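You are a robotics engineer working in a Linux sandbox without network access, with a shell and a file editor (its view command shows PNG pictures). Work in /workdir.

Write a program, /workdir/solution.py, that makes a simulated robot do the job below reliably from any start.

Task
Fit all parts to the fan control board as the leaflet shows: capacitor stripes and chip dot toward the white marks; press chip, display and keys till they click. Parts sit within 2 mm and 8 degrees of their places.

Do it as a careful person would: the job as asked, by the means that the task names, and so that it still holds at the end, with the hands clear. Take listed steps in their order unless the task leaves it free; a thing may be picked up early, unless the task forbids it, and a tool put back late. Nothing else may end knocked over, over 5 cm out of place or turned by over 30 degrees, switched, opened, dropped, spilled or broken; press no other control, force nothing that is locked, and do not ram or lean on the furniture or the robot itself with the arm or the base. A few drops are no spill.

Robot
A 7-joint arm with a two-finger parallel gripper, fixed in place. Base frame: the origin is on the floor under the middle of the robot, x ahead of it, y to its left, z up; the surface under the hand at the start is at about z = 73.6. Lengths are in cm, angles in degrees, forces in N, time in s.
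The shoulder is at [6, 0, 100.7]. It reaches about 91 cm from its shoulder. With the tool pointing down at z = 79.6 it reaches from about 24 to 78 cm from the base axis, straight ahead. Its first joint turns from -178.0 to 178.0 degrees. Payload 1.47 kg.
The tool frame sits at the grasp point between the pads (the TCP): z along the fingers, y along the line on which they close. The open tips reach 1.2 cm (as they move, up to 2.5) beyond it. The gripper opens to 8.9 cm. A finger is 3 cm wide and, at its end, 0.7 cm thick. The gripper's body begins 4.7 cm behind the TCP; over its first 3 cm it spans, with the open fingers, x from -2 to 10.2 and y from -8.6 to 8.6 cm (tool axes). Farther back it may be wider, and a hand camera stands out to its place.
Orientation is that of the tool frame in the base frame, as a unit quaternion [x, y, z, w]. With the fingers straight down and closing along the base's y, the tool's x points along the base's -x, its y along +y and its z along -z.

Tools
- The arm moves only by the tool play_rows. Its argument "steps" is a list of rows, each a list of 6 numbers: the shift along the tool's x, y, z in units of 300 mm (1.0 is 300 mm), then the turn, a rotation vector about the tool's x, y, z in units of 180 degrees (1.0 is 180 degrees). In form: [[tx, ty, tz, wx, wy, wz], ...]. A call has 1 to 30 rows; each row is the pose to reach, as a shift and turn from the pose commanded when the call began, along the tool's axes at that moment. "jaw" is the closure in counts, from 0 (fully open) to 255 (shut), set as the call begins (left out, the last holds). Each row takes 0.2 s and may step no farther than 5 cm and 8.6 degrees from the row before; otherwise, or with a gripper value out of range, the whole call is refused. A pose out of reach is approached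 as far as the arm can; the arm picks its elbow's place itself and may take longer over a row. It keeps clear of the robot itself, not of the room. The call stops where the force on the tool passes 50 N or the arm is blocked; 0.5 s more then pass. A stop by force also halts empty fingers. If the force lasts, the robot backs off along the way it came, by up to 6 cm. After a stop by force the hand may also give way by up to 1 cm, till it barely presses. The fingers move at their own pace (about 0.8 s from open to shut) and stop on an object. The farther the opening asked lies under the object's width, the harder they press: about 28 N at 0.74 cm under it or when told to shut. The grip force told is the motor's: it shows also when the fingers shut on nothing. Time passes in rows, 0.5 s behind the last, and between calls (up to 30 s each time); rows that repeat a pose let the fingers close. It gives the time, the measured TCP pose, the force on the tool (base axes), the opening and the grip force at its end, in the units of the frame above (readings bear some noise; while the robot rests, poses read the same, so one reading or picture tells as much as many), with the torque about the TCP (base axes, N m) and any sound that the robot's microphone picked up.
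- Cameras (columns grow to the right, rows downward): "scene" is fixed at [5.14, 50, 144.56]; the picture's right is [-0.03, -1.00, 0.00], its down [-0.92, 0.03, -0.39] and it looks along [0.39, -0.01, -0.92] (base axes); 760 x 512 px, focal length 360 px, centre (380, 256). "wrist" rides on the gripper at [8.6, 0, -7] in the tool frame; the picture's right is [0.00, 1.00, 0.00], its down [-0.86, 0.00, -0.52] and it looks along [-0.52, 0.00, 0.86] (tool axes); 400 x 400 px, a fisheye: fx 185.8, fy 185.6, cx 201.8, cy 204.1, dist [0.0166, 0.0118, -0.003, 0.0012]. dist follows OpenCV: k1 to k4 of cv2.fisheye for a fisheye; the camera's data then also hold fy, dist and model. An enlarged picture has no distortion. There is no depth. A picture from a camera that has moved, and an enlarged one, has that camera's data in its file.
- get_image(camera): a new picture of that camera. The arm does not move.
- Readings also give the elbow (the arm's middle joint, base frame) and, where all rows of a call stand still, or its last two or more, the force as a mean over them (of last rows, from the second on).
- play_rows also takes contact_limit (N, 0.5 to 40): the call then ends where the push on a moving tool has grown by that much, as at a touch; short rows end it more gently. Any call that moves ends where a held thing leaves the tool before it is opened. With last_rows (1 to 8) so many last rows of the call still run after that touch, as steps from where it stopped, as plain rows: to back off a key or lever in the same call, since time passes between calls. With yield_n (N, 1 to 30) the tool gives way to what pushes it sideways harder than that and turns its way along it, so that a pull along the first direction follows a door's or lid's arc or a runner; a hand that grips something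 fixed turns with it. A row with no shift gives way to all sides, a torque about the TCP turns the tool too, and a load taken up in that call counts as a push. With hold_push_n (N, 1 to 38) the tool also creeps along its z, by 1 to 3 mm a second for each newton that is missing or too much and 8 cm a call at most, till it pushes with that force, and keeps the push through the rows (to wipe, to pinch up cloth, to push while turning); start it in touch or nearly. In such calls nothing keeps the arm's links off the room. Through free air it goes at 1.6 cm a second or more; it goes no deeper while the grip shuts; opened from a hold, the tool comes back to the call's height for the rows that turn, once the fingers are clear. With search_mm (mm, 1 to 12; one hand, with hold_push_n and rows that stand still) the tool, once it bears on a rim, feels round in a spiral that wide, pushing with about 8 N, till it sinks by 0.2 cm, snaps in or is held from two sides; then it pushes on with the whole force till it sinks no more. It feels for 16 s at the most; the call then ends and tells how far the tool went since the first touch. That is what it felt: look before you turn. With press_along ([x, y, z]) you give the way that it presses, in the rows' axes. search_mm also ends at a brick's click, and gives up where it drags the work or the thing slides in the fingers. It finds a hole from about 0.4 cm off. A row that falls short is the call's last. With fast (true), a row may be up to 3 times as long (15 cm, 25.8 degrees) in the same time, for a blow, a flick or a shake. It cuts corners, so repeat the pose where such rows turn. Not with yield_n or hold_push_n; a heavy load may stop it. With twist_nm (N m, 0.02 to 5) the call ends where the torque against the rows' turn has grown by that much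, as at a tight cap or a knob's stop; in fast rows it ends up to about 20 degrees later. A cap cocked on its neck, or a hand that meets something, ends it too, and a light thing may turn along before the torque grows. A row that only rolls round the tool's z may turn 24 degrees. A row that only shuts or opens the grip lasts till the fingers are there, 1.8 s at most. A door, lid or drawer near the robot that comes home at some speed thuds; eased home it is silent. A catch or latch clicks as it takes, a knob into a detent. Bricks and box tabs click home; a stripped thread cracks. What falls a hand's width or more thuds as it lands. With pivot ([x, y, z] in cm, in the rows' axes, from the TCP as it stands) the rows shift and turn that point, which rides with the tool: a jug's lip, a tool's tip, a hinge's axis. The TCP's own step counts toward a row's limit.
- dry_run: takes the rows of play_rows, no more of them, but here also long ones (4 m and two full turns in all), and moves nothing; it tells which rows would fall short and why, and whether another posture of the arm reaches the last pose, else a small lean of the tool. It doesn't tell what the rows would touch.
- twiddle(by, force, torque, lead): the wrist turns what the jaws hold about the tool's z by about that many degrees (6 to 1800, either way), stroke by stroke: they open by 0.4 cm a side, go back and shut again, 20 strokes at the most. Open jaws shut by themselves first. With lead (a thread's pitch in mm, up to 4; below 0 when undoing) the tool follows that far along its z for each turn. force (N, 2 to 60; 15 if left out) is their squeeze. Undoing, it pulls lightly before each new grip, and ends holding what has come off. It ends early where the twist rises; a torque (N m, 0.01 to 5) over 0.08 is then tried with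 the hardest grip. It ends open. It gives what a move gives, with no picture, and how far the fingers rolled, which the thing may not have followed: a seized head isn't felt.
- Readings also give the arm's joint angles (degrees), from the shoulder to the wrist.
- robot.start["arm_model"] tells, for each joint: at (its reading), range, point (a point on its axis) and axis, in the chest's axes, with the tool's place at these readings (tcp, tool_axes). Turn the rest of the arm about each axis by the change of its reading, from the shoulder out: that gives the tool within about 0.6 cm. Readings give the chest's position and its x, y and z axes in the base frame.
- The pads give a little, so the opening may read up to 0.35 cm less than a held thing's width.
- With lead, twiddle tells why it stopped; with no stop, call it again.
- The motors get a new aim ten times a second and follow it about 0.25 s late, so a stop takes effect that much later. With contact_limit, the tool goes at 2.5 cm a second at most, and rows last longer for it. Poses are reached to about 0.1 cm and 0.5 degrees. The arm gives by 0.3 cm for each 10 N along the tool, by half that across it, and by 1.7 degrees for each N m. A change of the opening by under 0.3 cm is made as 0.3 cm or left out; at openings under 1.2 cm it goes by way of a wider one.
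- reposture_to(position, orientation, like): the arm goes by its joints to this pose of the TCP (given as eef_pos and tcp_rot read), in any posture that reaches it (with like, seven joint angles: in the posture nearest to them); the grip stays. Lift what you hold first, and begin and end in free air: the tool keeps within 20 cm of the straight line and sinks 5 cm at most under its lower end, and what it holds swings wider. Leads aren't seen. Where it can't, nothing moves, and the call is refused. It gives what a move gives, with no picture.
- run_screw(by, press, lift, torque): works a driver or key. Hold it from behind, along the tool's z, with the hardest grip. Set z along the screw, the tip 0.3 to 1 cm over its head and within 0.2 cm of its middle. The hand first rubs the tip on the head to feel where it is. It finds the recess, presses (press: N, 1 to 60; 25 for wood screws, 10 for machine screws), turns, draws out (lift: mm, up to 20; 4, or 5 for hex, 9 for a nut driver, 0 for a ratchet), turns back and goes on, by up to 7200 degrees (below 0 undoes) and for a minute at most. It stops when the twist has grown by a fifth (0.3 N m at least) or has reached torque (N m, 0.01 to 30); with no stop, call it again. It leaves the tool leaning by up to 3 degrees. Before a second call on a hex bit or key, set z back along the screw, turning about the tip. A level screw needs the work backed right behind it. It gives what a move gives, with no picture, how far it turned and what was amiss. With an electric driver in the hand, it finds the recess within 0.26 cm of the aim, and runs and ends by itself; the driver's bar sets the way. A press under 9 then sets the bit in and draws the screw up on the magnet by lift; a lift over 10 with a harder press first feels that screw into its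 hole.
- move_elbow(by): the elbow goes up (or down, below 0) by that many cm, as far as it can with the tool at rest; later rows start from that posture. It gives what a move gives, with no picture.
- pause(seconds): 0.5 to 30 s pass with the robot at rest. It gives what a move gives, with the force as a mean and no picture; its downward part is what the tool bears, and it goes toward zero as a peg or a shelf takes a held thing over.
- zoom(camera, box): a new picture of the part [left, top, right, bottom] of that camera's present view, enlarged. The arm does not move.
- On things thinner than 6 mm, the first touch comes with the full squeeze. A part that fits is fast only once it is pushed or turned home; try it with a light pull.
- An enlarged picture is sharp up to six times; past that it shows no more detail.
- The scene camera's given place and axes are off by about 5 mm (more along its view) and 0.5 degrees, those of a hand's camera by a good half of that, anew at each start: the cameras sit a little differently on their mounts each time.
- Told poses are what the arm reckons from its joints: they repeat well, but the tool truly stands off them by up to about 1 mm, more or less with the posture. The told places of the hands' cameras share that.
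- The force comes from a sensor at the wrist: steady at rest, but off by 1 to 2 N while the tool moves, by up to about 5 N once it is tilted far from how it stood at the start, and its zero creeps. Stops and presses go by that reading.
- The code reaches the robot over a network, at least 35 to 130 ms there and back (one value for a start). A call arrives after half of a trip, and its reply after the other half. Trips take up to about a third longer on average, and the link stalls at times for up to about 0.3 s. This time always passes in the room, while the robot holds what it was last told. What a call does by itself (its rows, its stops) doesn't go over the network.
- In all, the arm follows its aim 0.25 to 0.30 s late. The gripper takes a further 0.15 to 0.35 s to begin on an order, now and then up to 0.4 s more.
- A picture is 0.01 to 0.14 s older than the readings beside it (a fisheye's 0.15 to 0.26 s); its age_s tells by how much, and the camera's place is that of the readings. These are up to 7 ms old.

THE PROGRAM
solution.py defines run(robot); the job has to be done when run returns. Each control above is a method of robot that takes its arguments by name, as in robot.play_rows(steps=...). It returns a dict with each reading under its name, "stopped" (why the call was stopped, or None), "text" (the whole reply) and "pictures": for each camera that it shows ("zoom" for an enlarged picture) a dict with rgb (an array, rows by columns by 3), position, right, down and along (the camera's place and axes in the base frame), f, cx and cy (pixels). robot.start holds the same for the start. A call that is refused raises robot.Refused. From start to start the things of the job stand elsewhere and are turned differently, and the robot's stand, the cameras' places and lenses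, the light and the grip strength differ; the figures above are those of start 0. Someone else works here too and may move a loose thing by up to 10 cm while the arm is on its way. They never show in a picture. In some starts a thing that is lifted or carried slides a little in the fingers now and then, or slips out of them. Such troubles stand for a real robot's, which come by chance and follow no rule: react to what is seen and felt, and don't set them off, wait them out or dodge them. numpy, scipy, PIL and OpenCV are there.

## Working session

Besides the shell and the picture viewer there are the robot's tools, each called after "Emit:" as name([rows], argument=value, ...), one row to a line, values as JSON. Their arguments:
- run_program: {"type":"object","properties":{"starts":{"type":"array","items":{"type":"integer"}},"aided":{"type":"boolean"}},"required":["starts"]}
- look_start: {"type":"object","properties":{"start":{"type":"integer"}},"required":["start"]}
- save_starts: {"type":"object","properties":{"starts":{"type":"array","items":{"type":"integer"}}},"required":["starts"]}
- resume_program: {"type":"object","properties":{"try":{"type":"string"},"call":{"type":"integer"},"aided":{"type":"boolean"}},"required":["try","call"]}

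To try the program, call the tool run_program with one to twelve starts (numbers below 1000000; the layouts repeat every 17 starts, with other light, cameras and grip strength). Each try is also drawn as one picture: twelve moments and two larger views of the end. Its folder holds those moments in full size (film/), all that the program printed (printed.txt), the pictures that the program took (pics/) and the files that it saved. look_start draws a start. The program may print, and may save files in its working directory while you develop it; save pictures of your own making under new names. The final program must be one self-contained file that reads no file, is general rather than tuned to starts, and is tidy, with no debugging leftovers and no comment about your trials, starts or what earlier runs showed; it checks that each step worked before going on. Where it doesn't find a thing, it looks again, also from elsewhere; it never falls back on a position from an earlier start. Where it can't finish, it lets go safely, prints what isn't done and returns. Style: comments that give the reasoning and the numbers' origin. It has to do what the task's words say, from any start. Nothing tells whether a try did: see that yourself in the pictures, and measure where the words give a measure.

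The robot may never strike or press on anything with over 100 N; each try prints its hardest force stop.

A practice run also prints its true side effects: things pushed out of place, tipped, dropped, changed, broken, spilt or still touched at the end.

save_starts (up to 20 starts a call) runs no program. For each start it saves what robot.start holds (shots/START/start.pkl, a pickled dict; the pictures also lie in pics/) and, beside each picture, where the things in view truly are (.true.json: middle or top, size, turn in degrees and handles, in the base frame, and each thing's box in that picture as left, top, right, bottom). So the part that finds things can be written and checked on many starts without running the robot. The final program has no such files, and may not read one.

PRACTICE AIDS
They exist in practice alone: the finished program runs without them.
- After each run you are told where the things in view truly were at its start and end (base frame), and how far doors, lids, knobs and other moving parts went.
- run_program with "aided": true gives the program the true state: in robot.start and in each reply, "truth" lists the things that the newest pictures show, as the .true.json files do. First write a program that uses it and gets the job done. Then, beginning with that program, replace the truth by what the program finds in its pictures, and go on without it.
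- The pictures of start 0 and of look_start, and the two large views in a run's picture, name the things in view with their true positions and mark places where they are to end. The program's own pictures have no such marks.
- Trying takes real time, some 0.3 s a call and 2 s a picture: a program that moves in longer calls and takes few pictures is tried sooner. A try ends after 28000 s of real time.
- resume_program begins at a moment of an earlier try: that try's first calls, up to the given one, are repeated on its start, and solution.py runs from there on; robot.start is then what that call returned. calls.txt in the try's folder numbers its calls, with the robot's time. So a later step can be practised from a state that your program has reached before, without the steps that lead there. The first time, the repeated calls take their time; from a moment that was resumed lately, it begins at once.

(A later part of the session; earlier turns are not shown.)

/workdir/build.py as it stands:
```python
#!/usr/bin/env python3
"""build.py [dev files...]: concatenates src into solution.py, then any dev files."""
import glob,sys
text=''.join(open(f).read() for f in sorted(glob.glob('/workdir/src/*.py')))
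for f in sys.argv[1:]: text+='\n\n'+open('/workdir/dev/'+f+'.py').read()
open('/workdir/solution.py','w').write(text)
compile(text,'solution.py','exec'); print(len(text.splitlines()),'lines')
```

```bash
cd /workdir; python3 build.py hook x2; python3 -m pyflakes solution.py 2>/dev/null | head; cat src/82_grips.py
```

```text
2762 lines


# ---------------------------------------------------------------------------
# Choosing grips. A lying part is taken with the hand leaning one way and stood up with it
# leaning the other way; where no grip suits both ends, the part is set down in between.
# ---------------------------------------------------------------------------

PLAY = 0.35        # least room between an open finger and the part
CLEARANCE = 0.13   # least room between a finger and anything else
HOVER = 5.0        # height from which the hand goes straight down
STEEPEST_LEAN = 66  # beyond this the wrist meets the table
TRANSFER = 2.0     # cost of picking a part up once more
LEVER_TURN = 24    # tipping the hand this far lifts a part by 0.9 cm, and its pins out of the foam
# These parts are too squat to be turned far between fingers 3 cm wide. They are let go at the
# first tilt, past their balance, and tip on to the second.
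TIPPING = {**dict.fromkeys((WHITE_KEY, RED_KEY, BUZZER), [(25, 0), (110, 90)]),
           **dict.fromkeys((CHIP, DISPLAY), [(25, 0), (55, 0)])}
Grip = namedtuple("Grip", "cost tool width")  # tool: its pose in the part's frame
# A pose of the part, and for each grip direction how deep the fingers can go and at what cost.
Place = namedtuple("Place", "pose depths costs")


@lru_cache(maxsize=4)
class Grips:
    """All ways to pinch a shape: directions x offsets across the fingers x depths of the tips.

    Offsets and depths count from the part's middle.
    """

    OFFSETS, DEPTHS = np.arange(-1.2, 1.21, 0.3), np.arange(-1.2, 1.31, 0.05)

    def __init__(self, shape, roll):
        """roll: the direction of the first closing axis, which is free on a round part."""
        self.shape = shape
        points = shape.shell(0.25) - shape.middle
        frames = [leaning(roll + 90 + a) for a in range(0, 180, 15 if shape.round else 90)]
        rows = []
        for frame in frames + [turns(2, roll) @ turns(0, 90)] * bool(shape.foot == 0):
            axes, along = frame @ turns(1, np.arange(0, 360, 5)), points @ frame[:, 1]
            width, contacts = np.ptp(along), points[along > along.max() - 0.04]
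            if shape.round and frame[2, 1] < 0.5:
                width = 2 * shape.half[0]
                contacts = grid([0], [0], np.linspace(-0.5, 0.5, 12) * shape.height)
            rows.append((axes, self.hold_costs(contacts, axes), np.full(len(axes), width)))
        self.axes, self.costs, self.widths = map(np.concatenate, zip(*rows))
        self.least = np.minimum.accumulate(self.costs, axis=2)

    def hold_costs(self, contacts, axes):
        """A deep bite keeps the part from slipping out, a wide contact keeps it from turning."""
        across, deep = ((contacts @ axes[..., k].T)[..., None, None] for k in (0, 2))
        insets = np.minimum(np.float32(FINGER_WIDTH / 2 - np.abs(across - self.OFFSETS[:, None])),
                            np.float32(self.DEPTHS - deep)) - PAD_SETBACK
        shares = np.clip(insets / 0.15 + 0.5, 1e-6, 1)
        means = np.tensordot(shares / shares.sum(0), np.c_[contacts, (contacts ** 2).sum(1)], (0, 0))
        spread = np.sqrt(np.abs(means[..., 3] - (means[..., :3] ** 2).sum(-1)))
        off_centre = np.einsum("nkdi,ni->nkd", means[..., :3], axes[..., 0]) - self.OFFSETS[:, None]
        bite = insets.max(0)
        costs = (0.1 / np.clip(bite, 0.01, 0.9) ** 2 + 0.3 / (np.minimum(spread, 0.7) + 0.1)
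                 + 0.2 * off_centre ** 2 + 0.1 * self.DEPTHS)
        return np.where(bite > 0.13, costs, np.inf)

    def place(self, X, floor, bodies=None, easy_lean=65):
        """How deep the fingers can go with the part at X; a lean of easy_lean costs one."""
        middle, axes = apply(X, self.shape.middle), X[:3, :3] @ self.axes
        lean = angle_between(axes[..., 2], -UP)
        x, y, z = axes[:, 2].T[..., None]
        outer = self.widths[:, None] / 2 + PLAY + FINGER_END
        room = (middle[2] - floor - CLEARANCE + x * self.OFFSETS
                - np.abs(x) * FINGER_WIDTH / 2 - np.abs(y) * outer)
        able = (lean < STEEPEST_LEAN) & (np.abs(y[:, 0]) < 0.55)
        depths = np.where(able[:, None], room / np.maximum(-z, 0.1), -9)
        if bodies:
            # Grid points just inside the bodies stand for them, each as a ball that fills them.
            points = grid(spaced(4.5, 0.25), spaced(4.5, 0.25), np.arange(0.12, 4.5, 0.25))
            points[:, 2] += floor - middle[2]
            inside = -bodies.distance(points + middle, 0.5)
            shell = (inside > 0) & (inside < 0.26)
            points, margin = points[shell], inside[shell] + CLEARANCE
            for n in np.flatnonzero(able):
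                across, out, deep = (points @ axes[n]).T
                out = np.abs(out) - self.widths[n] / 2
                # The finger grows thicker 1.7 and 3.6 cm behind its tip.
                behind = np.select([out < -margin] + [out < PLAY + t + margin for t in (0.7, 1.15, 2.4)],
                                   [99, 0, 1.7, 3.6], 99)
                hit = np.abs(across - self.OFFSETS[:, None]) < FINGER_WIDTH / 2 + margin
                depths[n] = np.minimum(depths[n], np.where(hit, deep + behind - margin, 9).min(1, initial=9))
        return Place(X, depths, (lean / easy_lean) ** 2 + 4 * y[:, 0] ** 2)

    def between(self, a, b):
        """The grips that the fingers have room for at both places, cheapest first."""
        last = np.searchsorted(self.DEPTHS, np.minimum(a.depths, b.depths)) - 1
        costs = np.take_along_axis(self.least, last[..., None], 2)[..., 0]
        costs = np.where(last < 0, np.inf, costs + (a.costs + b.costs)[:, None])
        for n in np.argsort(costs.min(1))[:np.isfinite(costs).any(1).sum()]:
            k, width = costs[n].argmin(), self.widths[n]
            depth = self.DEPTHS[self.costs[n, k, :last[n, k] + 1].argmin()]
            tool = (pose(self.shape.middle, self.axes[n])
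                    @ pose([self.OFFSETS[k], 0, depth - tip_reach(width)]))
            for side in (0, 180):
                yield Grip(costs[n, k], tool @ spin(side), width)


def effort(tool, width, bodies, margin=0.15):
    """The strain of working at a tool pose and above it; infinite if the arm can't.

    Plans keep a margin, which small errors may use up later.
    """
    total, postures = 0.0, []
    for T in (tool, raised(tool, HOVER)):
        joints, strain = best_posture(T)
        if np.isinf(strain):
            return np.inf
        gap = body_gap(bodies, T, width + 2 * PLAY, joints)
        if gap < 0.25 + margin or finger_gap(bodies, T, width + 2 * PLAY) < margin - 0.2:
            return np.inf
        total += 0.4 * strain + 0.2 / gap
        postures.append(joints[3:])
    return total if np.ptp(postures, axis=0).max() < 40 else np.inf


def tipped(tool, width, angle):
    """An upright tool tipped over the corners of its finger tips; toward its x if above zero."""
    corner = np.array([np.sign(angle) * FINGER_WIDTH / 2, 0, tip_reach(width)])
    return tool @ pose(corner, turns(1, -angle)) @ pose(-corner)


class Planner:
    """Plans the next move of one loose part toward its seat."""

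    def __init__(self, world, thing, seat, tried=()):
        """tried: the tool's poses at earlier picks of this part."""
        self.world, self.thing, self.tried = world, thing, tried
        self.bodies, self.floor = world.bodies(), world.floor(thing.centre)[0]
        shape, X = thing.shape, thing.pose
        roll = round(heading(X[2]) + 90) if shape.round and abs(X[2, 2]) < 0.98 else 0
        self.grips = Grips(shape, roll)
        self.seats = [world.board @ pose(seat) @ spin(a) for a in range(0, 360, shape.period or 90)]
        # A drum lies on any line of its side; those under a closing axis are the useful ones.
        self.rests = [X @ spin(heading(X[2]) - 15 * round(heading(X[2]) / 15) - roll)
                      if shape.round and abs(X[2, 2]) < 0.1 else X
                      for X, upset in shape.rests if (upset > 9.5 or shape.round) and X[2, 2] > -0.9]
        self.releases = list(self.rests)

        def tilted(angle):
            axes = turns(0, -angle) @ turns(2, -roll)
            return pose(-UP * (shape.shell(0.25) @ axes[2]).min(), axes)

        for release, rest in TIPPING.get(shape, ()):
            self.releases.append(tilted(release))
            self.rests.append(tilted(rest))

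    def effort(self, tool, width):
        """What has been tried before costs extra, so that a failure is not simply repeated."""
        repeats = sum(norm((tool - T)[:3, 3]) < 1.5 and norm(rotvec(tool @ inv(T))) < 12
                      for T in self.tried)
        return effort(tool, width, self.bodies) + 1.5 * repeats

    def best_grip(self, a, b, fixed):
        """The best grip between two places; the arm is only tried at the fixed ones."""
        best = Grip(np.inf, None, None)
        ground = Bodies([(pose(), TABLE.hull)])
        for grip in self.grips.between(a, b):
            if grip.cost + 0.2 >= best.cost:
                break
            cost = grip.cost
            for place in (a, b):
                tool = place.pose @ grip.tool
                if any(place is other for other in fixed):
                    cost += self.effort(tool, grip.width) if cost < best.cost else 0
                elif ground.distance(apply(tool, hand_points(4.0)[1])).min() < 0.8:
                    cost = np.inf
            best = min(best, grip._replace(cost=cost), key=lambda entry: entry.cost)
        return best

    def plan(self):
        """The grip to take, and the pose to set the part down in (None: it goes to its seat).

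        Flat parts can only be turned over if they are let go a little above the table.
        """
        drops = (0.0, 0.7, 2.4) if self.tried else (0.0, 0.7)
        plans = [plan for plan in map(self.search, drops) if plan]
        return min(plans, key=lambda plan: plan[0])[1:] if plans else self.haul()

    def search(self, drop):
        """The cheapest way, with up to two stops: its cost, first grip and first stop."""
        thing, grips = self.thing, self.grips
        start = grips.place(thing.pose, self.floor, self.bodies)
        lift = 0.1 * (thing.shape in CLICKING)  # these are let go before they are home
        fixed = [start] + [grips.place(raised(X, lift), self.world.board[2, 3], self.bodies, 38)
                           for X in self.seats]
        sources = fixed + [grips.place(X, 0.0) for X in self.rests]
        places = fixed + [grips.place(raised(X, drop), 0.0) for X in self.releases]
        first_rest = len(fixed)

        @lru_cache(maxsize=None)
        def hoped(i, j):
            return next(grips.between(sources[i], places[j]), Grip(np.inf, None, None)).cost

        @lru_cache(maxsize=None)
        def proven(i, j):
            return self.best_grip(sources[i], places[j], fixed)

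        # Best first: a way is costed by the fingers alone, and by the arm only once it leads.
        queue = [(0.0, False, (0,))]
        for _ in range(400):
            if not queue:
                break
            cost, checked, way = heappop(queue)
            legs = list(zip(way, way[1:]))
            if np.isinf(cost):
                break
            if not 0 < way[-1] < first_rest:
                for j in range(1 if legs or thing.roll_known else first_rest,
                               len(places) if len(legs) < 2 else first_rest):
                    heappush(queue, (cost + TRANSFER + hoped(way[-1], j), False, (*way, j)))
            elif not checked:
                heappush(queue, (sum(TRANSFER + proven(*leg).cost for leg in legs), True, way))
            elif len(legs) == 1:
                return cost, proven(*legs[0]), None
            else:
                release, rest = places[way[1]].pose, sources[way[1]].pose
                first, second = proven(*legs[0]), proven(*legs[1])
                target = self.stage(release, [first, second._replace(tool=inv(release) @ rest @ second.tool)])
                if target is not None:
                    return cost + 4 * drop, first, target
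        return None

    def pinches(self):
        """Grips with level jaws on whatever faces, edges or rims lie opposite each other."""
        thing = self.thing
        shape, room = thing.shape, thing.centre[2] - self.floor - CLEARANCE
        points = shape.shell(0.12)
        on_pin, points = points[:, 2] < -0.1, apply(thing.pose, points) - thing.centre
        first = heading(thing.pose[:3, np.abs(thing.pose[2, :3]).argmin()])
        for azimuth, lean, offset, short in product(
                first + np.arange(0, 360, 10), range(0, 51, 5), Grips.OFFSETS, (0, 0.3, 0.6)):
            axes = leaning(azimuth, lean)
            x, _, z = axes[2]
            depth = (room + x * (offset - FINGER_WIDTH / 2)) / -z - short
            across, out, deep = (points @ axes).T
            inset = np.minimum(FINGER_WIDTH / 2 - np.abs(across - offset), depth - deep)
            low, high = out[inset > -0.15].min(initial=0), out[inset > -0.15].max(initial=0)
            a, b = ((np.abs(out - end) < 0.03) & (inset > 0.25) for end in (low, high))
            if a.any() and b.any() and high - low > 1:
                skew = np.hypot(across[a, None] - across[b], deep[a, None] - deep[b]).min()
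                cost = (10 * skew / (high - low) + 0.4 / min(inset[a].max(), inset[b].max())
                        + 0.5 * abs(across[a | b].mean()) + on_pin[a | b].any() + (lean / 65) ** 2)
                tool = (inv(thing.pose) @ pose(thing.centre, axes)
                        @ pose([offset, (low + high) / 2, depth - tip_reach(high - low)]))
                yield from (Grip(cost, tool @ spin(side), high - low) for side in (0, 180))

    def haul(self):
        """A part that lies too far out or too hemmed in is first fetched, as it lies, to an open spot."""
        thing, best = self.thing, Grip(7.0, None, None)
        for grip in sorted(self.pinches(), key=lambda entry: entry.cost):
            if grip.cost < best.cost:
                cost = grip.cost + self.effort(thing.pose @ grip.tool, grip.width)
                best = min(best, grip._replace(cost=cost), key=lambda entry: entry.cost)
        return best, self.parking(best)

    def parking(self, grip):
        """An open spot for the part, as it lies, that the arm can serve with a grip."""
        X = self.thing.pose
        lowest = apply(X, self.thing.shape.shell(0.25))[:, 2].min()
        target = self.stage(raised(X, -lowest), [grip]) if grip.width else None
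        if target is None:
            raise Trouble(f"no grip suits the {self.thing.shape.name}")
        return target

    def lever(self):
        """For a part that sticks in the foam: an upright grip with the tips on the foam, and
        with room to tip the hand over their far corners, toward the middle of the pad."""
        shape, X, best = self.thing.shape, self.thing.pose, Grip(np.inf, None, None)
        middle = self.world.foam_under(self.thing)[:3, 3]
        for yaw, side in product(range(0, 360, 15 if shape.round else 90), (-1, 1)):
            axes = leaning(heading(X[:3, 0]) + yaw)
            width = np.ptp(apply(X, shape.shell(0.25)) @ axes[:, 1])
            tool = pose(X[:3, 3], axes) @ pose([0.7 * side, 0, -tip_reach(width)])
            cost = 0.3 * norm(apply(tool, [3 * side, 0, 0]) - middle) + sum(
                effort(raised(tipped(tool, width, side * angle), 0.25), width, self.bodies)
                for angle in (0, LEVER_TURN))
            best = min(best, Grip(cost, inv(X) @ tool, width), key=lambda entry: entry.cost)
        return best, self.parking(best)

    @cached_property
    def free_spots(self):
        """Open places on the table, well within reach and away from its edge, best first."""
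        world = self.world
        spots = table_plan(world, 2.0)[3:-3, 3:-3].reshape(-1, 3)
        reach = norm((spots - SHOULDER)[:, :2], axis=1)
        spots = spots[(reach > 36) & (reach < 66)]
        above = Bodies(world.furniture()[1:] + world.loose())
        room = above.distance(spots + 0.3 * UP, 8.0)
        merit = room - 0.08 * norm(spots - self.thing.centre, axis=1) - 99 * (room < 3.5)
        found = []
        while len(found) < 10 and merit.max() > -50:
            found.append(spots[merit.argmax()])
            merit[norm(spots - found[-1], axis=1) < 6] = -99
        return found

    def stage(self, rest, grips):
        """A pose on the table, in the given rest, at which the arm can work with all the grips."""
        best = (np.inf, None)
        for rank, spot in enumerate(self.free_spots):
            for yaw in range(0, 360, 20):
                X = spin(yaw) @ rest
                X[:3, 3] += spot - apply(X, self.thing.shape.middle) * [1, 1, 0]
                cost = 0.1 * rank
                for grip in grips:
                    cost += effort(X @ grip.tool, grip.width + 1, self.bodies) if cost < best[0] else 0
                best = min(best, (cost, X), key=lambda entry: entry[0])
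            if best[0] < 0.1 * rank + 0.5 * len(grips):
                break
        return best[1]
```

Emit:
run_program(starts=[12,10,13,5], aided=true)

```text
start 12: the program ran to its end; ended at 128 s after 93 calls; force stops 0; side effects: none; picture: runs/024_start12/film.png
truly, at the start (base frame, cm): fan control board middle [52.6, 8.4, 76.2], turned -96.0 degrees; round buzzer middle [56.6, 43.3, 75.9], turned 112.0 degrees; terminal strip middle [45.9, 39.7, 76.1], turned -87.0 degrees; blue relay middle [51.3, 39.9, 76.1], turned -87.0 degrees; blue relay middle [51.6, 34.7, 76.1], turned -87.0 degrees; blue relay middle [51.9, 29.4, 76.1], turned -87.0 degrees; small purple capacitor middle [54.2, -17.7, 76.3], turned 93.0 degrees; small purple capacitor middle [54.5, -23.0, 76.3], turned -87.0 degrees; tall brown capacitor middle [54.9, -30.6, 75.0], turned -28.0 degrees; tall brown capacitor middle [54.0, -12.4, 76.6], turned 93.0 degrees; yellow filter capacitor middle [57.3, 29.0, 76.4], turned 25.0 degrees; copper choke middle [51.6, 48.0, 75.0], turned 86.0 degrees; finned board cooler middle [70.8, -21.1, 75.0], turned -28.0 degrees; grey motor capacitor middle [45.9, -32.1, 74.9], turned 148.0 degrees; small transformer middle [64.0, 39.5, 75.8], turned -152.0 degrees; long chip middle [46.5, 29.1, 75.6], turned -87.0 degrees
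truly, at the end (base frame, cm): fan control board middle [52.6, 8.4, 76.2], turned -96.0 degrees; round buzzer middle [46.6, 51.1, 77.4], turned 49.0 degrees; terminal strip middle [38.5, 42.6, 76.7], turned -58.0 degrees; blue relay middle [43.0, 45.4, 77.1], turned -58.0 degrees; blue relay middle [45.8, 40.9, 77.1], turned -58.0 degrees; blue relay middle [48.6, 36.4, 77.1], turned -58.0 degrees; small purple capacitor middle [54.2, -17.7, 76.3], turned 93.0 degrees; small purple capacitor middle [54.5, -23.0, 76.3], turned -87.0 degrees; tall brown capacitor middle [54.9, -30.6, 75.0], turned -28.0 degrees; tall brown capacitor middle [54.0, -12.4, 76.6], turned 93.0 degrees; yellow filter capacitor middle [53.5, 38.8, 77.7], turned 54.0 degrees; finned board cooler middle [70.8, -21.1, 75.0], turned -28.0 degrees; grey motor capacitor middle [45.9, -32.1, 74.9], turned 148.0 degrees; small transformer middle [64.0, 39.5, 75.8], turned -152.0 degrees; long chip middle [44.0, 33.6, 76.2], turned -58.0 degrees; two-digit display middle [41.2, 38.1, 76.4], turned -58.0 degrees
CRASH

start 10: the program ran to its end; ended at 170 s after 121 calls; force stops 0; side effects: none; picture: runs/024_start10/film.png
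truly, at the start (base frame, cm): fan control board middle [37.2, 45.8, 75.9], turned -46.0 degrees; round buzzer middle [1.5, 71.4, 74.7], turned -166.0 degrees; terminal strip middle [12.2, 65.9, 75.8], turned -45.0 degrees; blue relay middle [16.0, 69.7, 75.9], turned -45.0 degrees; blue relay middle [19.7, 65.9, 75.9], turned -45.0 degrees; blue relay middle [23.4, 62.1, 75.9], turned -45.0 degrees; small purple capacitor middle [55.2, 30.0, 76.1], turned -79.0 degrees; small purple capacitor middle [60.3, 24.8, 76.1], turned -45.0 degrees; tall brown capacitor middle [38.9, 26.2, 74.7], turned -96.0 degrees; tall brown capacitor middle [52.8, 32.4, 76.4], turned 135.0 degrees; yellow filter capacitor middle [24.4, 81.3, 74.5], turned 50.0 degrees; copper choke middle [14.6, 76.8, 74.7], turned -174.0 degrees; finned board cooler middle [63.1, 11.9, 74.7], turned 121.0 degrees; grey motor capacitor middle [44.4, 13.6, 74.6], turned -149.0 degrees; small transformer middle [8.4, 52.5, 75.6], turned -125.0 degrees; long chip middle [19.6, 58.3, 75.4], turned -45.0 degrees
truly, at the end (base frame, cm): fan control board middle [37.2, 45.8, 75.9], turned -46.0 degrees; round buzzer middle [1.5, 71.4, 74.7], turned -166.0 degrees; terminal strip middle [12.2, 65.9, 75.8], turned -45.0 degrees; blue relay middle [16.0, 69.7, 75.9], turned -45.0 degrees; blue relay middle [19.7, 65.9, 75.9], turned -45.0 degrees; blue relay middle [23.4, 62.1, 75.9], turned -45.0 degrees; small purple capacitor middle [54.9, 30.0, 76.1], turned -82.0 degrees; small purple capacitor middle [59.5, 24.7, 76.1], turned -48.0 degrees; tall brown capacitor middle [38.6, 27.5, 74.7], turned -93.0 degrees; tall brown capacitor middle [52.7, 32.6, 76.4], turned 132.0 degrees; yellow filter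 capacitor middle [24.4, 81.3, 74.5], turned 50.0 degrees; copper choke middle [14.6, 76.8, 74.7], turned -174.0 degrees; finned board cooler middle [63.1, 11.9, 74.7], turned 121.0 degrees; grey motor capacitor middle [44.4, 13.6, 74.6], turned -149.0 degrees; small transformer middle [8.4, 52.5, 75.6], turned -125.0 degrees; long chip middle [19.6, 58.3, 75.4], turned -45.0 degrees
purple capacitor: it sticks in the foam
CRASH

start 13: the program ran to its end; ended at 327 s after 237 calls; force stops 0; side effects: none; picture: runs/024_start13/film.png
truly, at the start (base frame, cm): fan control board middle [47.1, 2.3, 76.9], turned -104.0 degrees; round buzzer middle [38.4, 42.8, 75.6], turned -99.0 degrees; terminal strip middle [42.5, 34.5, 76.8], turned -92.0 degrees; blue relay middle [47.9, 34.3, 76.8], turned -92.0 degrees; blue relay middle [47.8, 29.0, 76.8], turned -92.0 degrees; blue relay middle [47.6, 23.7, 76.8], turned -92.0 degrees; small purple capacitor middle [46.1, -21.5, 77.0], turned -58.0 degrees; small purple capacitor middle [45.9, -28.7, 77.0], turned -92.0 degrees; tall brown capacitor middle [39.0, -33.4, 75.7], turned -3.0 degrees; tall brown capacitor middle [46.2, -18.1, 77.3], turned 88.0 degrees; yellow filter capacitor middle [60.3, 34.5, 75.4], turned -74.0 degrees; copper choke middle [43.0, 42.4, 75.6], turned 86.0 degrees; finned board cooler middle [51.2, -35.8, 75.7], turned -30.0 degrees; grey motor capacitor middle [31.6, -2.9, 75.6], turned -19.0 degrees; small transformer middle [55.3, 43.1, 76.5], turned -16.0 degrees; long chip middle [42.2, 23.9, 76.3], turned -92.0 degrees
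truly, at the end (base frame, cm): fan control board middle [44.3, 3.3, 76.9], turned -105.0 degrees; round buzzer middle [38.4, 42.8, 75.6], turned -99.0 degrees; terminal strip middle [42.5, 34.5, 76.8], turned -92.0 degrees; blue relay middle [47.9, 34.3, 76.8], turned -92.0 degrees; blue relay middle [47.8, 29.0, 76.8], turned -92.0 degrees; blue relay middle [47.6, 23.7, 76.8], turned -92.0 degrees; small purple capacitor middle [42.4, -3.6, 78.8], turned 74.0 degrees; small purple capacitor middle [45.3, -29.0, 77.0], turned -96.0 degrees; tall brown capacitor middle [39.0, -33.4, 75.7], turned -3.0 degrees; tall brown capacitor middle [46.4, -18.5, 77.3], turned 84.0 degrees; yellow filter capacitor middle [60.3, 34.5, 75.4], turned -74.0 degrees; copper choke middle [43.0, 42.4, 75.6], turned 86.0 degrees; finned board cooler middle [51.2, -35.8, 75.7], turned -30.0 degrees; grey motor capacitor middle [31.6, -2.9, 75.6], turned -19.0 degrees; small transformer middle [55.3, 43.1, 76.5], turned -16.0 degrees; long chip middle [42.2, 23.9, 76.3], turned -92.0 degrees
Looking around: the board is not where it was seen
CRASH

start 5: the program ran to its end; ended at 258 s after 190 calls; force stops 0; side effects: none; picture: runs/024_start5/film.png
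truly, at the start (base frame, cm): fan control board middle [35.6, 41.3, 75.8], turned -48.0 degrees; round buzzer middle [18.2, 67.1, 75.7], turned -166.0 degrees; terminal strip middle [9.7, 59.6, 75.7], turned -42.0 degrees; blue relay middle [13.3, 63.7, 75.8], turned -42.0 degrees; blue relay middle [17.2, 60.2, 75.8], turned -42.0 degrees; blue relay middle [21.2, 56.7, 75.8], turned -42.0 degrees; small purple capacitor middle [56.5, 25.4, 76.0], turned 138.0 degrees; small purple capacitor middle [60.5, 21.9, 76.0], turned -42.0 degrees; tall brown capacitor middle [31.9, 26.0, 74.6], turned -82.0 degrees; tall brown capacitor middle [52.5, 29.0, 76.3], turned 138.0 degrees; yellow filter capacitor middle [6.6, 73.9, 74.4], turned -104.0 degrees; copper choke middle [8.6, 44.8, 74.6], turned 39.0 degrees; finned board cooler middle [69.7, 21.4, 74.6], turned -31.0 degrees; grey motor capacitor middle [50.5, 0.4, 74.5], turned 74.0 degrees; small transformer middle [-1.9, 61.6, 75.5], turned 76.0 degrees; long chip middle [17.6, 52.6, 75.3], turned -42.0 degrees
truly, at the end (base frame, cm): fan control board middle [35.6, 41.3, 75.8], turned -48.0 degrees; round buzzer middle [32.2, 39.8, 77.4], turned 132.0 degrees; terminal strip middle [-2.2, 57.1, 74.8], turned 135.0 degrees; blue relay middle [9.1, 64.0, 76.0], turned -114.0 degrees; blue relay middle [16.2, 60.4, 75.8], turned -44.0 degrees; blue relay middle [19.2, 45.8, 74.6], turned 120.0 degrees; small purple capacitor middle [56.5, 25.4, 76.0], turned 138.0 degrees; small purple capacitor middle [60.5, 21.9, 76.0], turned -42.0 degrees; tall brown capacitor middle [31.9, 26.0, 74.6], turned -82.0 degrees; tall brown capacitor middle [52.5, 29.0, 76.3], turned 138.0 degrees; yellow filter capacitor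 middle [6.6, 73.9, 74.4], turned -104.0 degrees; copper choke middle [8.6, 44.8, 74.6], turned 39.0 degrees; finned board cooler middle [69.7, 21.4, 74.6], turned -31.0 degrees; grey motor capacitor middle [50.5, 0.4, 74.5], turned 74.0 degrees; small transformer middle [-1.7, 59.7, 75.5], turned 79.0 degrees; long chip middle [16.3, 52.9, 75.7], turned -43.0 degrees
buzzer: it sticks in the foam
CRASH
```

```bash
cd /workdir; for s in 12 10 13 5; do echo "== $s"; sed -n '/=====/,$p' runs/024_start$s/log.txt | grep -v '^  \|^$' | cut -c1-170 | head -60; done
```

```text
== 12
[42 54s/63 v16] ===== buzzer (-1.2, -3.6, 0)
[52 68s/78 v19]  id [16, 17, 18] [56.6  43.3  74.54] 0.66 buzzer True T[ 0.08 -0.04 -0.03] tilt 4/7 yaw -71
[52 68s/79 v19]   plan r67 t7 -> t25 [46.57 51.22 74.66] c1.3 w1.6 lean12/20 tip[ 0.  -0.3  0.1] y[-1. -0. -0.]
[57 80s/90 v20]   confirm [0.03 0.06 0.  ] rate 0.66 T[ 0.05 -0.1  -0.03] tilt 4/7 yaw -71
[65 92s/115 v21]   load [ 0.15 -0.01 -0.05] [ 0. 11.  0.] w 1.68 22.1 sup 0.88 T[0.01 0.02 0.08] tilt 3/4 yaw -71
[68 95s/136 v22]   load [-0.06 -0.   -0.25] [ -0. -21.   0.] w 1.68 22.8 sup 0.76 T[0.04 0.05 0.11] tilt 1/4 yaw -81
[80 110s/162 v25]  id [22, 23, 24] [46.47 51.04 74.19] 0.22 chip True T[ -5.6  -17.31   1.05] tilt 4/87 yaw 0
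[93 128s/182 v30]   board True [0.12 0.08 0.  ] 0.03
[93 128s/182 v30] Traceback (most recent call last):
TypeError: _survey() takes 1 positional argument but 2 were given
[93 128s/182 v30] end
== 10
[42 54s/62 v16] ===== purple capacitor (7.1, 0, 0)
[53 67s/78 v21]  id [16, 18, 19] [52.8  32.4  75.15] 0.7 brown capacitor True T[0.06 0.   0.15] tilt 0/0 yaw 2
[62 82s/93 v24]  id [21, 22, 23] [55.2  30.   75.15] 0.65 purple capacitor True T[0.08 0.08 0.2 ] tilt 0/0 yaw -1
[62 82s/94 v24]   plan r58 t0 -> seat c1.0 w1.2 lean0/0 tip[-0.  -0.   0.4] y[ 0.5  -0.87 -0.  ]
[66 90s/102 v25]   confirm [ 0.05 -0.   -0.  ] rate 0.75 T[0.03 0.08 0.2 ] tilt 0/0 yaw -1
[75 106s/143 v25]   draw False 0.21
[75 106s/143 v25]   plan r58 t0 -> t0 [68.08 16.19 74.26] c1.6 w1.2 lean0/0 tip[ 0.7 -0.2  0. ] y[0.26 0.97 0.  ]
[79 112s/148 v26]   confirm [-0.2   0.16 -0.  ] rate 0.45 T[0.03 0.12 0.2 ] tilt 0/0 yaw -4
[84 121s/183 v26]    pry [-0.19  0.11  3.99] 75.18 19.5
[85 122s/197 v26]    pry [-0.7  -0.14  5.85] 75.21 20.8
[86 124s/216 v26]    pry [-0.18  0.15  5.05] 75.3 21.4
[87 125s/236 v26]    pry [-0.43  0.34  5.42] 75.4 21.8
[88 126s/254 v26]    pry [-0.39  0.25  5.87] 75.47 21.3
[89 127s/273 v26]    pry [-0.07  0.28  5.28] 75.53 21.3
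[90 129s/290 v26]    pry [-0.03  0.15  4.56] 75.61 21.7
[91 130s/308 v26]    pry [-0.32  0.68  4.17] 75.7 20.9
[92 131s/325 v26]    pry [-0.17  0.5   5.64] 75.78 21.2
[98 140s/373 v26]   draw False -0.2
[98 140s/373 v26] PRINT purple capacitor: it sticks in the foam
[108 153s/390 v29]  id [26, 27, 28] [54.85 29.49 75.15] 0.7 white key True T-
[121 170s/410 v34]   board True [ 0.16  0.05 -0.  ] -0.14
[121 170s/410 v34] Traceback (most recent call last):
TypeError: _survey() takes 1 positional argument but 2 were given
[121 170s/410 v34] end
== 13
[58 67s/79 v22] ===== purple capacitor (7.1, 0, 0)
[69 81s/99 v27]  id [22, 24, 25] [ 46.2  -18.1   76.27] 0.61 brown capacitor True T[-0.03  0.01  0.02] tilt 0/0 yaw 1
[78 98s/117 v30]  id [27, 28, 29] [ 46.1  -21.5   76.27] 0.67 purple capacitor True T[-0.1  -0.04  0.02] tilt 0/4 yaw 4
[78 98s/118 v30]   plan r46 t4 -> seat c1.1 w1.2 lean4/0 tip[-0.   0.   0.3] y[-0.5  -0.87 -0.  ]
[82 108s/126 v31]   confirm [-0.05  0.01 -0.  ] rate 0.62 T[-0.06 -0.05  0.02] tilt 0/4 yaw 4
[93 126s/180 v31]   draw False -0.13
[93 126s/180 v31]   plan r46 t4 -> t4 [ 45.51 -41.74  75.37] c1.6 w1.3 lean0/0 tip[ 0.3 -0.6  0. ] y[-0.87 -0.5   0.04]
[97 130s/184 v32]   confirm [ 0.05 -0.18  0.  ] rate 0.44 T[-0.1  -0.07  0.12] tilt 6/4 yaw -1
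[102 139s/199 v32]    pry [-0.75  0.38  3.64] 76.28 15.7
[103 140s/206 v32]    pry [-0.56  0.9   4.01] 76.29 16.2
[104 142s/216 v32]    pry [-0.03 -0.1   4.23] 76.39 16.3
[105 143s/225 v32]    pry [ 0.22 -0.13  4.28] 76.46 16.2
[106 144s/234 v32]    pry [-0.26  0.2   5.59] 76.56 16.1
[107 145s/243 v32]    pry [-0.38  0.58  5.91] 76.63 16.3
[108 146s/252 v32]    pry [ 0.5  -0.43  4.42] 76.72 15.9
[109 148s/256 v32]    pry [-1.92  0.69  7.61] 76.86 15.5
[110 149s/262 v32]    pry [ 0.86 -0.47  2.88] 76.86 15.6
[115 156s/280 v32]   draw True -0.44
[119 160s/287 v33]   load [-0.03 -0.03 -0.25] [1. 5. 1.] w 1.24 15.8 sup 0.84 T[-0.01 -0.08  0.02] tilt 22/21 yaw -2
[122 163s/294 v34]   load [ 0.   -0.    0.01] [ 1. -0. -0.] w 1.24 15.2 sup 0.85 T[ 0.02 -0.01  0.01] tilt 3/3 yaw -2
[135 183s/320 v37]  id [34, 35, 36] [ 45.38 -41.91  74.87] 0.67 purple capacitor True T[-0.03  0.02  0.04] tilt 90/90 yaw -0
[135 183s/320 v37]   plan r59 t90 -> t90 [ 44.54 -44.28  75.49] c1.4 w1.2 lean0/0 tip[0.3 0.3 1. ] y[ 0.63 -0.78  0.  ]
[139 190s/327 v38]   confirm [-0.02  0.03  0.  ] rate 0.69 T[-0.01 -0.01  0.04] tilt 90/90 yaw 0
[147 202s/341 v39]   load [0.01 0.04 0.01] [-0.  0.  0.] w 1.24 17.6 sup 0.86 T[-0.01  0.01 -0.04] tilt 90/90 yaw 1
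[150 208s/351 v40]   load [ 0.03 -0.02 -0.05] [ 0. -0. -0.] w 1.24 18.0 sup 0.86 T[0.04 0.   0.07] tilt 89/90 yaw 1
[164 228s/379 v43]  id [40, 41, 42] [ 45.42 -43.82  74.87] 0.43 purple capacitor False T[-0.05 -0.03  0.04] tilt 90/90 yaw 180
[173 240s/395 v46]  id [40, 41, 42, 43, 44, 45] [ 45.42 -43.82  74.87] 0.45 purple capacitor False T[-0.05 -0.03  0.05] tilt 90/90 yaw 180
[173 240s/395 v46]   plan r59 t90 -> seat c5.2 w1.2 lean65/25 tip[0.8 0.5 0.8] y[ 0.54 -0.84 -0.  ]
[178 254s/409 v47]   confirm [-0.02  0.06  0.  ] rate 0.43 T[-0.03 -0.09  0.05] tilt 90/90 yaw 179
[186 266s/422 v48]   load [-0.03  0.03  0.01] [0. 0. 1.] w 1.24 23.1 sup 0.72 T[ 0.07 -0.02 -0.01] tilt 90/90 yaw -180
[190 272s/431 v49]   load [ 0.    0.03 -0.  ] [-0.  0.  0.] w 1.24 22.7 sup 0.75 T[ 0.09  0.01 -0.08] tilt 1/1 yaw 179
[191 272s/431 v50]   board True [-0.06  0.03 -0.  ] 0.04
[194 276s/437 v51]   load [ 0. -0.  0.] [-0.  0.  0.] w 1.24 23.0 sup 0.75 T[ 0.01 -0.05 -0.02] tilt 0/0 yaw 178
[197 281s/444 v51]    tap [-0.02  0.08  0.51] [-2.03  0.55  8.51]
[200 285s/451 v51]    tap [ 0.02 -0.01  0.09] [-0.3  -0.42 -0.07]
[201 286s/454 v51]    eased [ 0.02 -0.01  0.09] [-0.31 -0.22 -0.14]
[206 293s/461 v52]   board True [ 0.01 -0.04 -0.  ] -0.09
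[207 293s/461 v53]    seat [ 0.07 -0.01  0.15] 0.36 0.48 T[-0.02 -0.01 -0.02] tilt 0/0 yaw 179
[211 301s/471 v53]    top [ 0.01 -0.   -0.01]
[214 305s/481 v53]    pressed [ 0.05 -0.04 -0.02] [-8.24  1.68 23.62] False
[220 312s/491 v55]   board True [ 0.07 -0.01  0.  ] 0.05
[228 317s/499 v59]   review purple capacitor False 0.38
[237 327s/511 v62]   review purple capacitor False 0.44
[237 327s/511 v62] Traceback (most recent call last):
StopIteration
[237 327s/511 v62] end
== 5
[42 50s/60 v16] ===== buzzer (-1.2, -3.6, 0)
[51 63s/75 v19]  id [16, 17, 18] [18.2  67.1  75.22] 0.64 buzzer True T[-0.07  0.04  0.08] tilt 0/4 yaw -36
[51 63s/76 v19]   plan r68 t4 -> t25 [-1.21 64.77 74.29] c1.4 w1.6 lean4/25 tip[ 0.  -0.3  0.2] y[-1. -0. -0.]
[55 72s/83 v20]   confirm [0.02 0.   0.  ] rate 0.55 T[-0.09  0.04  0.07] tilt 0/4 yaw -36
[64 86s/126 v20]   draw False 0.1
[64 86s/126 v20]   plan r68 t4 -> t4 [-0.95 64.77 74.32] c2.3 w1.8 lean0/0 tip[ 0.6  0.3 -0. ] y[-0.5   0.86 -0.06]
[68 91s/130 v21]   confirm [-0.    0.07  0.  ] rate 0.55 T[0.02 0.07 0.07] tilt 6/4 yaw -37
[73 100s/145 v21]    pry [-0.15 -0.2   2.64] 75.24 16.9
[74 101s/156 v21]    pry [-0.26 -0.12  4.41] 75.29 17.3
[75 102s/169 v21]    pry [0.18 0.07 4.66] 75.38 18.0
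[76 103s/183 v21]    pry [-0.2  -0.03  5.03] 75.42 17.5
[77 104s/197 v21]    pry [-0.13 -0.27  4.95] 75.52 17.0
[78 106s/211 v21]    pry [ 0.14 -0.01  4.96] 75.6 16.9
[79 107s/225 v21]    pry [-0.02 -0.19  5.24] 75.66 17.2
[80 108s/242 v21]    pry [-0.03 -0.11  5.39] 75.76 17.0
[81 110s/256 v21]    pry [0.21 0.47 4.96] 75.82 27.9
[87 118s/300 v21]   draw False -0.09
[87 118s/300 v21] PRINT buzzer: it sticks in the foam
[98 132s/314 v24]  id [21, 22, 23] [18.21 66.71 75.22] 0.65 buzzer True T[0.01 0.06 0.01] tilt 0/5 yaw -169
[98 132s/315 v24]   plan r68 t5 -> t25 [-1.21 64.68 74.29] c1.2 w1.6 lean12/10 tip[0.  0.4 0.3] y[ 1. -0.  0.]
[102 138s/321 v25]   confirm [-0.  0.  0.] rate 0.5 T[0.01 0.06 0.01] tilt 0/5 yaw -169
[110 150s/344 v26]   load [-0.01  0.03 -0.  ] [-0.  0.  0.] w 1.69 18.7 sup 0.64 T[-0.03  0.03  0.03] tilt 2/5 yaw -168
[113 154s/352 v27]   load [-0.    0.   -0.04] [-0.  7. -0.] w 1.69 18.2 sup 0.79 T[-0.05  0.01  0.03] tilt 21/18 yaw -170
[126 174s/379 v30]  id [27, 28, 29] [-0.91 64.77 73.82] 0.66 buzzer True T[-0.01  0.06  0.01] tilt 31/31 yaw -177
[126 174s/379 v30]   plan r65 t31 -> seat c1.6 w1.6 lean26/5 tip[ 0.  -0.3  0.3] y[ 1. -0.  0.]
[130 181s/386 v31]   confirm [0.02 0.04 0.  ] rate 0.62 T[-0.02  0.02  0.01] tilt 31/31 yaw -174
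[138 192s/401 v32]   load [ 0.    0.03 -0.03] [0. 3. 0.] w 1.72 16.7 sup 0.8 T[-0.03  0.02  0.01] tilt 31/28 yaw -175
[141 196s/408 v33]   load [ 0.01 -0.    0.01] [ 0.  0. -0.] w 1.69 16.7 sup 0.71 T[ 0.    0.05 -0.02] tilt 3/0 yaw -171
[142 196s/409 v34]   board True [0.02 0.   0.  ] 0.01
[145 200s/415 v35]   load [-0.02 -0.   -0.02] [ 0.  0. -0.] w 1.69 16.7 sup 0.7 T[-0.06  0.   -0.02] tilt 3/0 yaw -171
[148 205s/423 v35]    tap [-0.03  0.1   0.51] [-0.48 -0.63  6.89]
[151 209s/430 v35]    tap [-0.06  0.06  0.4 ] [-0.68 -1.36  4.85]
[153 212s/434 v35]    pushed [-0.04  0.14  0.32] [-1.54 -2.77 13.16]
[155 213s/437 v36]   load [-0.    0.01  0.09] [-0. -4. -0.] w 1.69 17.1 sup 0.62 T[-0.07  0.02 -0.07] tilt 7/4 yaw -173
[158 218s/446 v36]    tap [0.01 0.15 0.49] [-1.15 -2.02  6.74]
[161 224s/455 v36]    tap [-0.01  0.13  0.22] [ 0.98  0.42 -0.28]
[162 225s/457 v36]    eased [-0.    0.12  0.11] [ 0.42  0.17 -0.23]
[167 231s/465 v37]   board True [ 0.01 -0.01 -0.  ] -0.03
[168 231s/465 v38]    seat [-0.12  0.07  0.26] 3.08 0.56 T[-0.1   0.04  0.03] tilt 0/0 yaw 180
[172 239s/475 v38]    top [ 0.03  0.   -0.  ]
[176 245s/490 v38]    pressed [ 0.04  0.01 -0.03] [-4.83 -6.9  25.68] False
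[182 251s/501 v40]   board True [-0.01  0.    0.  ] 0.02
[190 258s/510 v44] Traceback (most recent call last):
StopIteration
[190 258s/510 v44] end
```

```bash
cd /workdir; cat src/70_world.py src/50_arm.py
```

```text
# ---------------------------------------------------------------------------
# What is known of the table
# ---------------------------------------------------------------------------

class Thing:
    """A loose part. score: how well the pictures bore it out."""

    def __init__(self, score, shape, X):
        self.score, self.shape, self.pose = score, shape, X

    @property
    def roll_known(self):
        """Only their pins tell how the buzzer and the choke are turned."""
        return self.shape not in (BUZZER, CHOKE) or self.pose[2, 2] < 0.95

    @property
    def centre(self):
        return apply(self.pose, self.shape.middle)


class Patch:
    """Ground on which something may lie. cells: points over it. strength: its contrast."""

    def __init__(self, cells, strength=0.0):
        self.cells, self.strength = cells, strength
        self.centre = cells.mean(0) + 0.8 * UP
        self.radius = norm((cells - self.centre)[:, :2], axis=1).max() + 0.2

    def apart_from(self, things):
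        """What the things leave unexplained, if a part could lie there: no patch or one."""
        bodies = Bodies([(thing.pose, thing.shape.hull) for thing in things])
        cells = self.cells[bodies.distance(self.cells + 0.55 * UP) > 0.6]
        return [Patch(cells, self.strength)] if len(cells) * CELL ** 2 > 0.6 else []


class World:
    def __init__(self, pads, board, leaflet, table):
        self.pads, self.board, self.leaflet, self.table = pads, board, leaflet, table
        self.clutter = []  # drums on the table over whatever else lies there
        self.patches = []  # not yet looked at closely, likeliest first
        self.things = []
        self.fitted = {}   # for a seat's place: its part's shape and pose in the board's frame

    def set_height(self, height):
        for X, above in ((self.table, 0), (self.pads[0], 0), (self.pads[1], 0),
                         (self.board, BOARD_HEIGHT), (self.leaflet, LEAFLET_STANCE[2, 3])):
            X[2, 3] = height + above

    def grounds(self):
        """What parts may lie on."""
        return [(self.table, TABLE.hull), (self.board, BOARD.hull), *((X, PAD.hull) for X in self.pads)]

    def furniture(self, clutter=True):
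        return self.grounds() + [STAND, (self.leaflet, LEAFLET.hull),
                                 (self.leaflet @ inv(LEAFLET_STANCE), LEAFLET_STAND),
                                 (self.table, WALLS + self.clutter * clutter)]

    def seated(self, but=None):
        return [(self.board @ X, shape.hull) for shape, X in self.fitted.values() if X is not but]

    def loose(self):
        return [(thing.pose, thing.shape.hull) for thing in self.things]

    def bodies(self, but=None):
        """All that is in the way. but: a seat whose part is left out."""
        return Bodies(self.furniture() + self.seated(but) + self.loose())

    def obstacles(self):
        """The bodies, and the tallest part on each patch."""
        unknown = [(pose(p.centre), [drum(2 * min(p.radius, 2), -0.8, 2.2)]) for p in self.patches]
        return Bodies(self.furniture() + self.seated() + self.loose() + unknown)

    def foam_under(self, thing):
        """The pad that a part's pins are sunk in, if any."""
        for X, pin in product(self.pads, thing.shape.pins):
            if Bodies([(X, PAD.hull)]).distance(apply(thing.pose, pin.centre)) < 0:
                return X
        return None

    def on_board(self, thing):
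        return thing.centre[2] > self.board[2, 3]

    def open_seats(self):
        return [(shape, place) for shape, place in SEATS if place not in self.fitted]

    def missing(self):
        """How many parts are neither fitted nor found for sure."""
        return sum((Counter(shape for shape, _ in self.open_seats())
                    - Counter(thing.shape for thing in self.things if thing.score > SURE)).values())

    def patch_around(self, point, radius):
        cells = point + grid(spaced(radius, CELL), spaced(radius, CELL), [0])
        cells = cells[norm(cells - point, axis=1) < radius]
        return Patch(np.c_[cells[:, :2], self.floor(cells)])

    def floor(self, points):
        """Heights of the ground under the points."""
        points = np.reshape(points, (-1, 3))
        heights = np.full(len(points), self.table[2, 3])
        for X, solids in self.grounds()[1:]:
            top = solids[0]
            over = (np.abs(apply(inv(X), points)[:, :2]) < top.half[:2]).all(1)
            heights[over] = X[2, 3] + top.centre[2] + top.half[2]
        return heights


# ---------------------------------------------------------------------------
# Moving
# ---------------------------------------------------------------------------

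GIVE = np.array([0.015, 0.015, 0.04])  # cm for each newton: the arm's, and downward the pads' too


class Trouble(Exception):
    """A step did not work; whoever catches this looks again and tries anew."""


class NoWay(Trouble):
    """The arm cannot get to a pose."""


class NotFound(Trouble):
    """The whole table has been searched for a part."""


def leaning(azimuth, lean=0.0, twist=0.0):
    """Tool axes that point down and outward by the lean; untwisted, the camera is outermost."""
    return turns(2, azimuth) @ turns(1, -lean) @ turns(2, twist) @ turns(0, 180)


def azimuth_of(point):
    return heading(point - SHOULDER)


class Arm:
    """The robot's controls and its newest readings."""

    def __init__(self, robot):
        self.robot = robot
        self.load = np.zeros((0, 3))  # points over the held part, in the tool frame
        self.clicked = False
        self.note(robot.start)
        self.zero = self.force  # the force read while nothing was touched
        self.given = 0 * UP     # how far a push has given way to the side

    def note(self, reply):
        """Keep a reply's readings; tells whether its call ran to the end."""
        self.tool = pose(reply["eef_pos"], Rotation.from_quat(reply["tcp_rot"]).as_matrix())
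        self.joints, self.width = np.array(reply["joint angles"]), reply["width"]
        self.grip_force = reply["grip_force"]
        self.force = np.array(reply.get("mean force", reply["wrist_force"]))
        self.stopped = reply.get("stopped")
        self.clicked |= "snap" in str(reply.get("heard"))
        self.settled = False
        return not self.stopped

    def settle(self):
        """A picture lags the readings by 0.2 s, and the arm still creeps 0.1 cm after a move."""
        if not self.settled:
            self.note(self.robot.pause(seconds=0.7))
            self.settled = True

    @property
    def tip(self):
        return apply(self.tool, UP * tip_reach(self.width))

    def shift(self, way=0 * UP, turn=0 * UP, pace=2.5, rest=2, width=None, **options):
        """A straight move in base axes, at pace cm a row; rest rows let the arm settle."""
        count = min(int(max(norm(way) / pace, norm(turn) / 5)) + 1, 30 - rest)
        shares = np.arange(1, count + 1) / count
        if "contact_limit" not in options:
            shares = np.sin(shares * np.pi / 2)
        if width is not None:
            options["jaw"] = int(np.clip(round(255 * (1 - width / FULL_WIDTH)), 0, 255))
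        row = np.r_[way @ self.tool[:3, :3] / 30, turn @ self.tool[:3, :3] / 180]
        steps = np.outer(np.r_[shares, np.ones(rest)], row).tolist()
        return self.note(self.robot.play_rows(steps=steps, **options))

    def move(self, goal, **options):
        return self.shift(goal[:3, 3] - self.tool[:3, 3], rotvec(goal @ inv(self.tool)), **options)

    def set_width(self, width):
        self.shift(width=width, rest=1)

    def touch(self, way, force=3.0):
        """Creep along the way; tells whether something was met. A stop acts 0.25 s late, which
        at 0.5 cm/s adds 4 N."""
        return not self.shift(way, pace=0.1, contact_limit=force)

    @property
    def bearing(self):
        return (self.force - self.zero)[2]

    def push(self, force, done):
        """Bears down in steps, up to a force. Left alone the arm would also push sideways, with
        some 40 % of that, which shifts the board; so it gives way to the side."""
        for _ in range(10):
            if self.bearing > force or done():
                break
            way = GIVE * [*(self.force - self.zero)[:2], -min(9, force + 3 - self.bearing)]
            self.given = self.given + way * [1, 1, 0]
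            self.shift(way, pace=0.2)

    def ease(self, lift=0.0):
        """Takes the push off by the way it came, and rises."""
        self.shift(UP * (GIVE[2] * self.bearing + lift) - self.given)
        self.given = 0 * UP

    def gap(self, bodies, joints):
        tool = forward(joints)[0]
        load = bodies.distance(apply(tool, self.load)).min() if len(self.load) else np.inf
        return min(body_gap(bodies, tool, self.width, joints),
                   finger_gap(bodies, tool, self.width), load)

    def route(self, goal, bodies, refused):
        """Postures to pass through so that turning the joints evenly keeps clear of the bodies.

        refused: pairs of postures between which the robot found no way.
        """
        first, (last, strain) = self.joints, best_posture(goal, fine=True)
        if np.isinf(strain):
            raise NoWay("the arm does not reach there")
        needed = min(2.0, 0.7 * self.gap(bodies, first) - 0.1, 0.7 * self.gap(bodies, last) - 0.1)
        stops = [first, last]
        for tool, joints in ((self.tool, first), (goal, last)):
            inward = -ring(azimuth_of(tool[:3, 3]))
            for way in (6 * UP, 12 * UP + 6 * inward):
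                posture, strain = best_posture(pose(way) @ tool)
                stops += [posture] * bool(np.isfinite(strain))
            # Drawn in, 30 cm over the table, the hand is free to turn any way.
            stops += [np.array([joints[0], -20, 0, 120, 0, 80, q[6]]) for q in (first, last)]
        queue, reached = [(0.0, [0])], set()
        while queue:
            cost, path = heappop(queue)
            if path[-1] in reached:
                continue
            if len(path) > 1:
                a, b = stops[path[-2]], stops[path[-1]]
                between = np.linspace(a, b, int(np.abs(b - a).max() / 2.5) + 3)[1:]
                if (any(np.abs(leg - [a, b]).max() < 3 for leg in refused)
                        or any(self.gap(bodies, q) < needed for q in between)):
                    continue
            if path[-1] == 1:
                return [stops[k] for k in path[1:]]
            reached.add(path[-1])
            for k, stop in enumerate(stops):
                heappush(queue, (cost + 100 + norm(stop - stops[path[-1]]), path + [k]))
        raise NoWay("no free way leads there")

    def turn_joints(self, joints):
        """Wide swings are halved. The robot goes straight by its joints only if the tool keeps
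        near the straight line (20 cm, and 5 cm under it), and refuses to swing a load far."""
        goal = forward(joints)[0]
        ends = np.array([self.tool[:3, 3], goal[:3, 3]])
        way = np.array([forward(q)[0][:3, 3] for q in np.linspace(self.joints, joints, 9)])
        if (norm(way - np.linspace(*ends, 9), axis=1).max() < 17
                and way[:, 2].min() > ends[:, 2].min() - 4):
            try:
                if self.note(self.robot.reposture_to(
                        position=goal[:3, 3].tolist(), like=joints.tolist(),
                        orientation=Rotation.from_matrix(goal[:3, :3]).as_quat().tolist())):
                    return
                raise Trouble(f"stopped on the way ({self.stopped})")
            except self.robot.Refused:
                if np.abs(joints - self.joints).max() < 20:
                    raise
        self.turn_joints((self.joints + joints) / 2)
        self.turn_joints(joints)

    def travel(self, goal, bodies):
        refused = []
        while len(refused) < 5:
            try:
                for joints in self.route(goal, bodies, refused):
                    self.turn_joints(joints)
                return
            except self.robot.Refused:
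                refused.append(np.array([self.joints, joints]))
        raise NoWay("the robot finds no way there")
```

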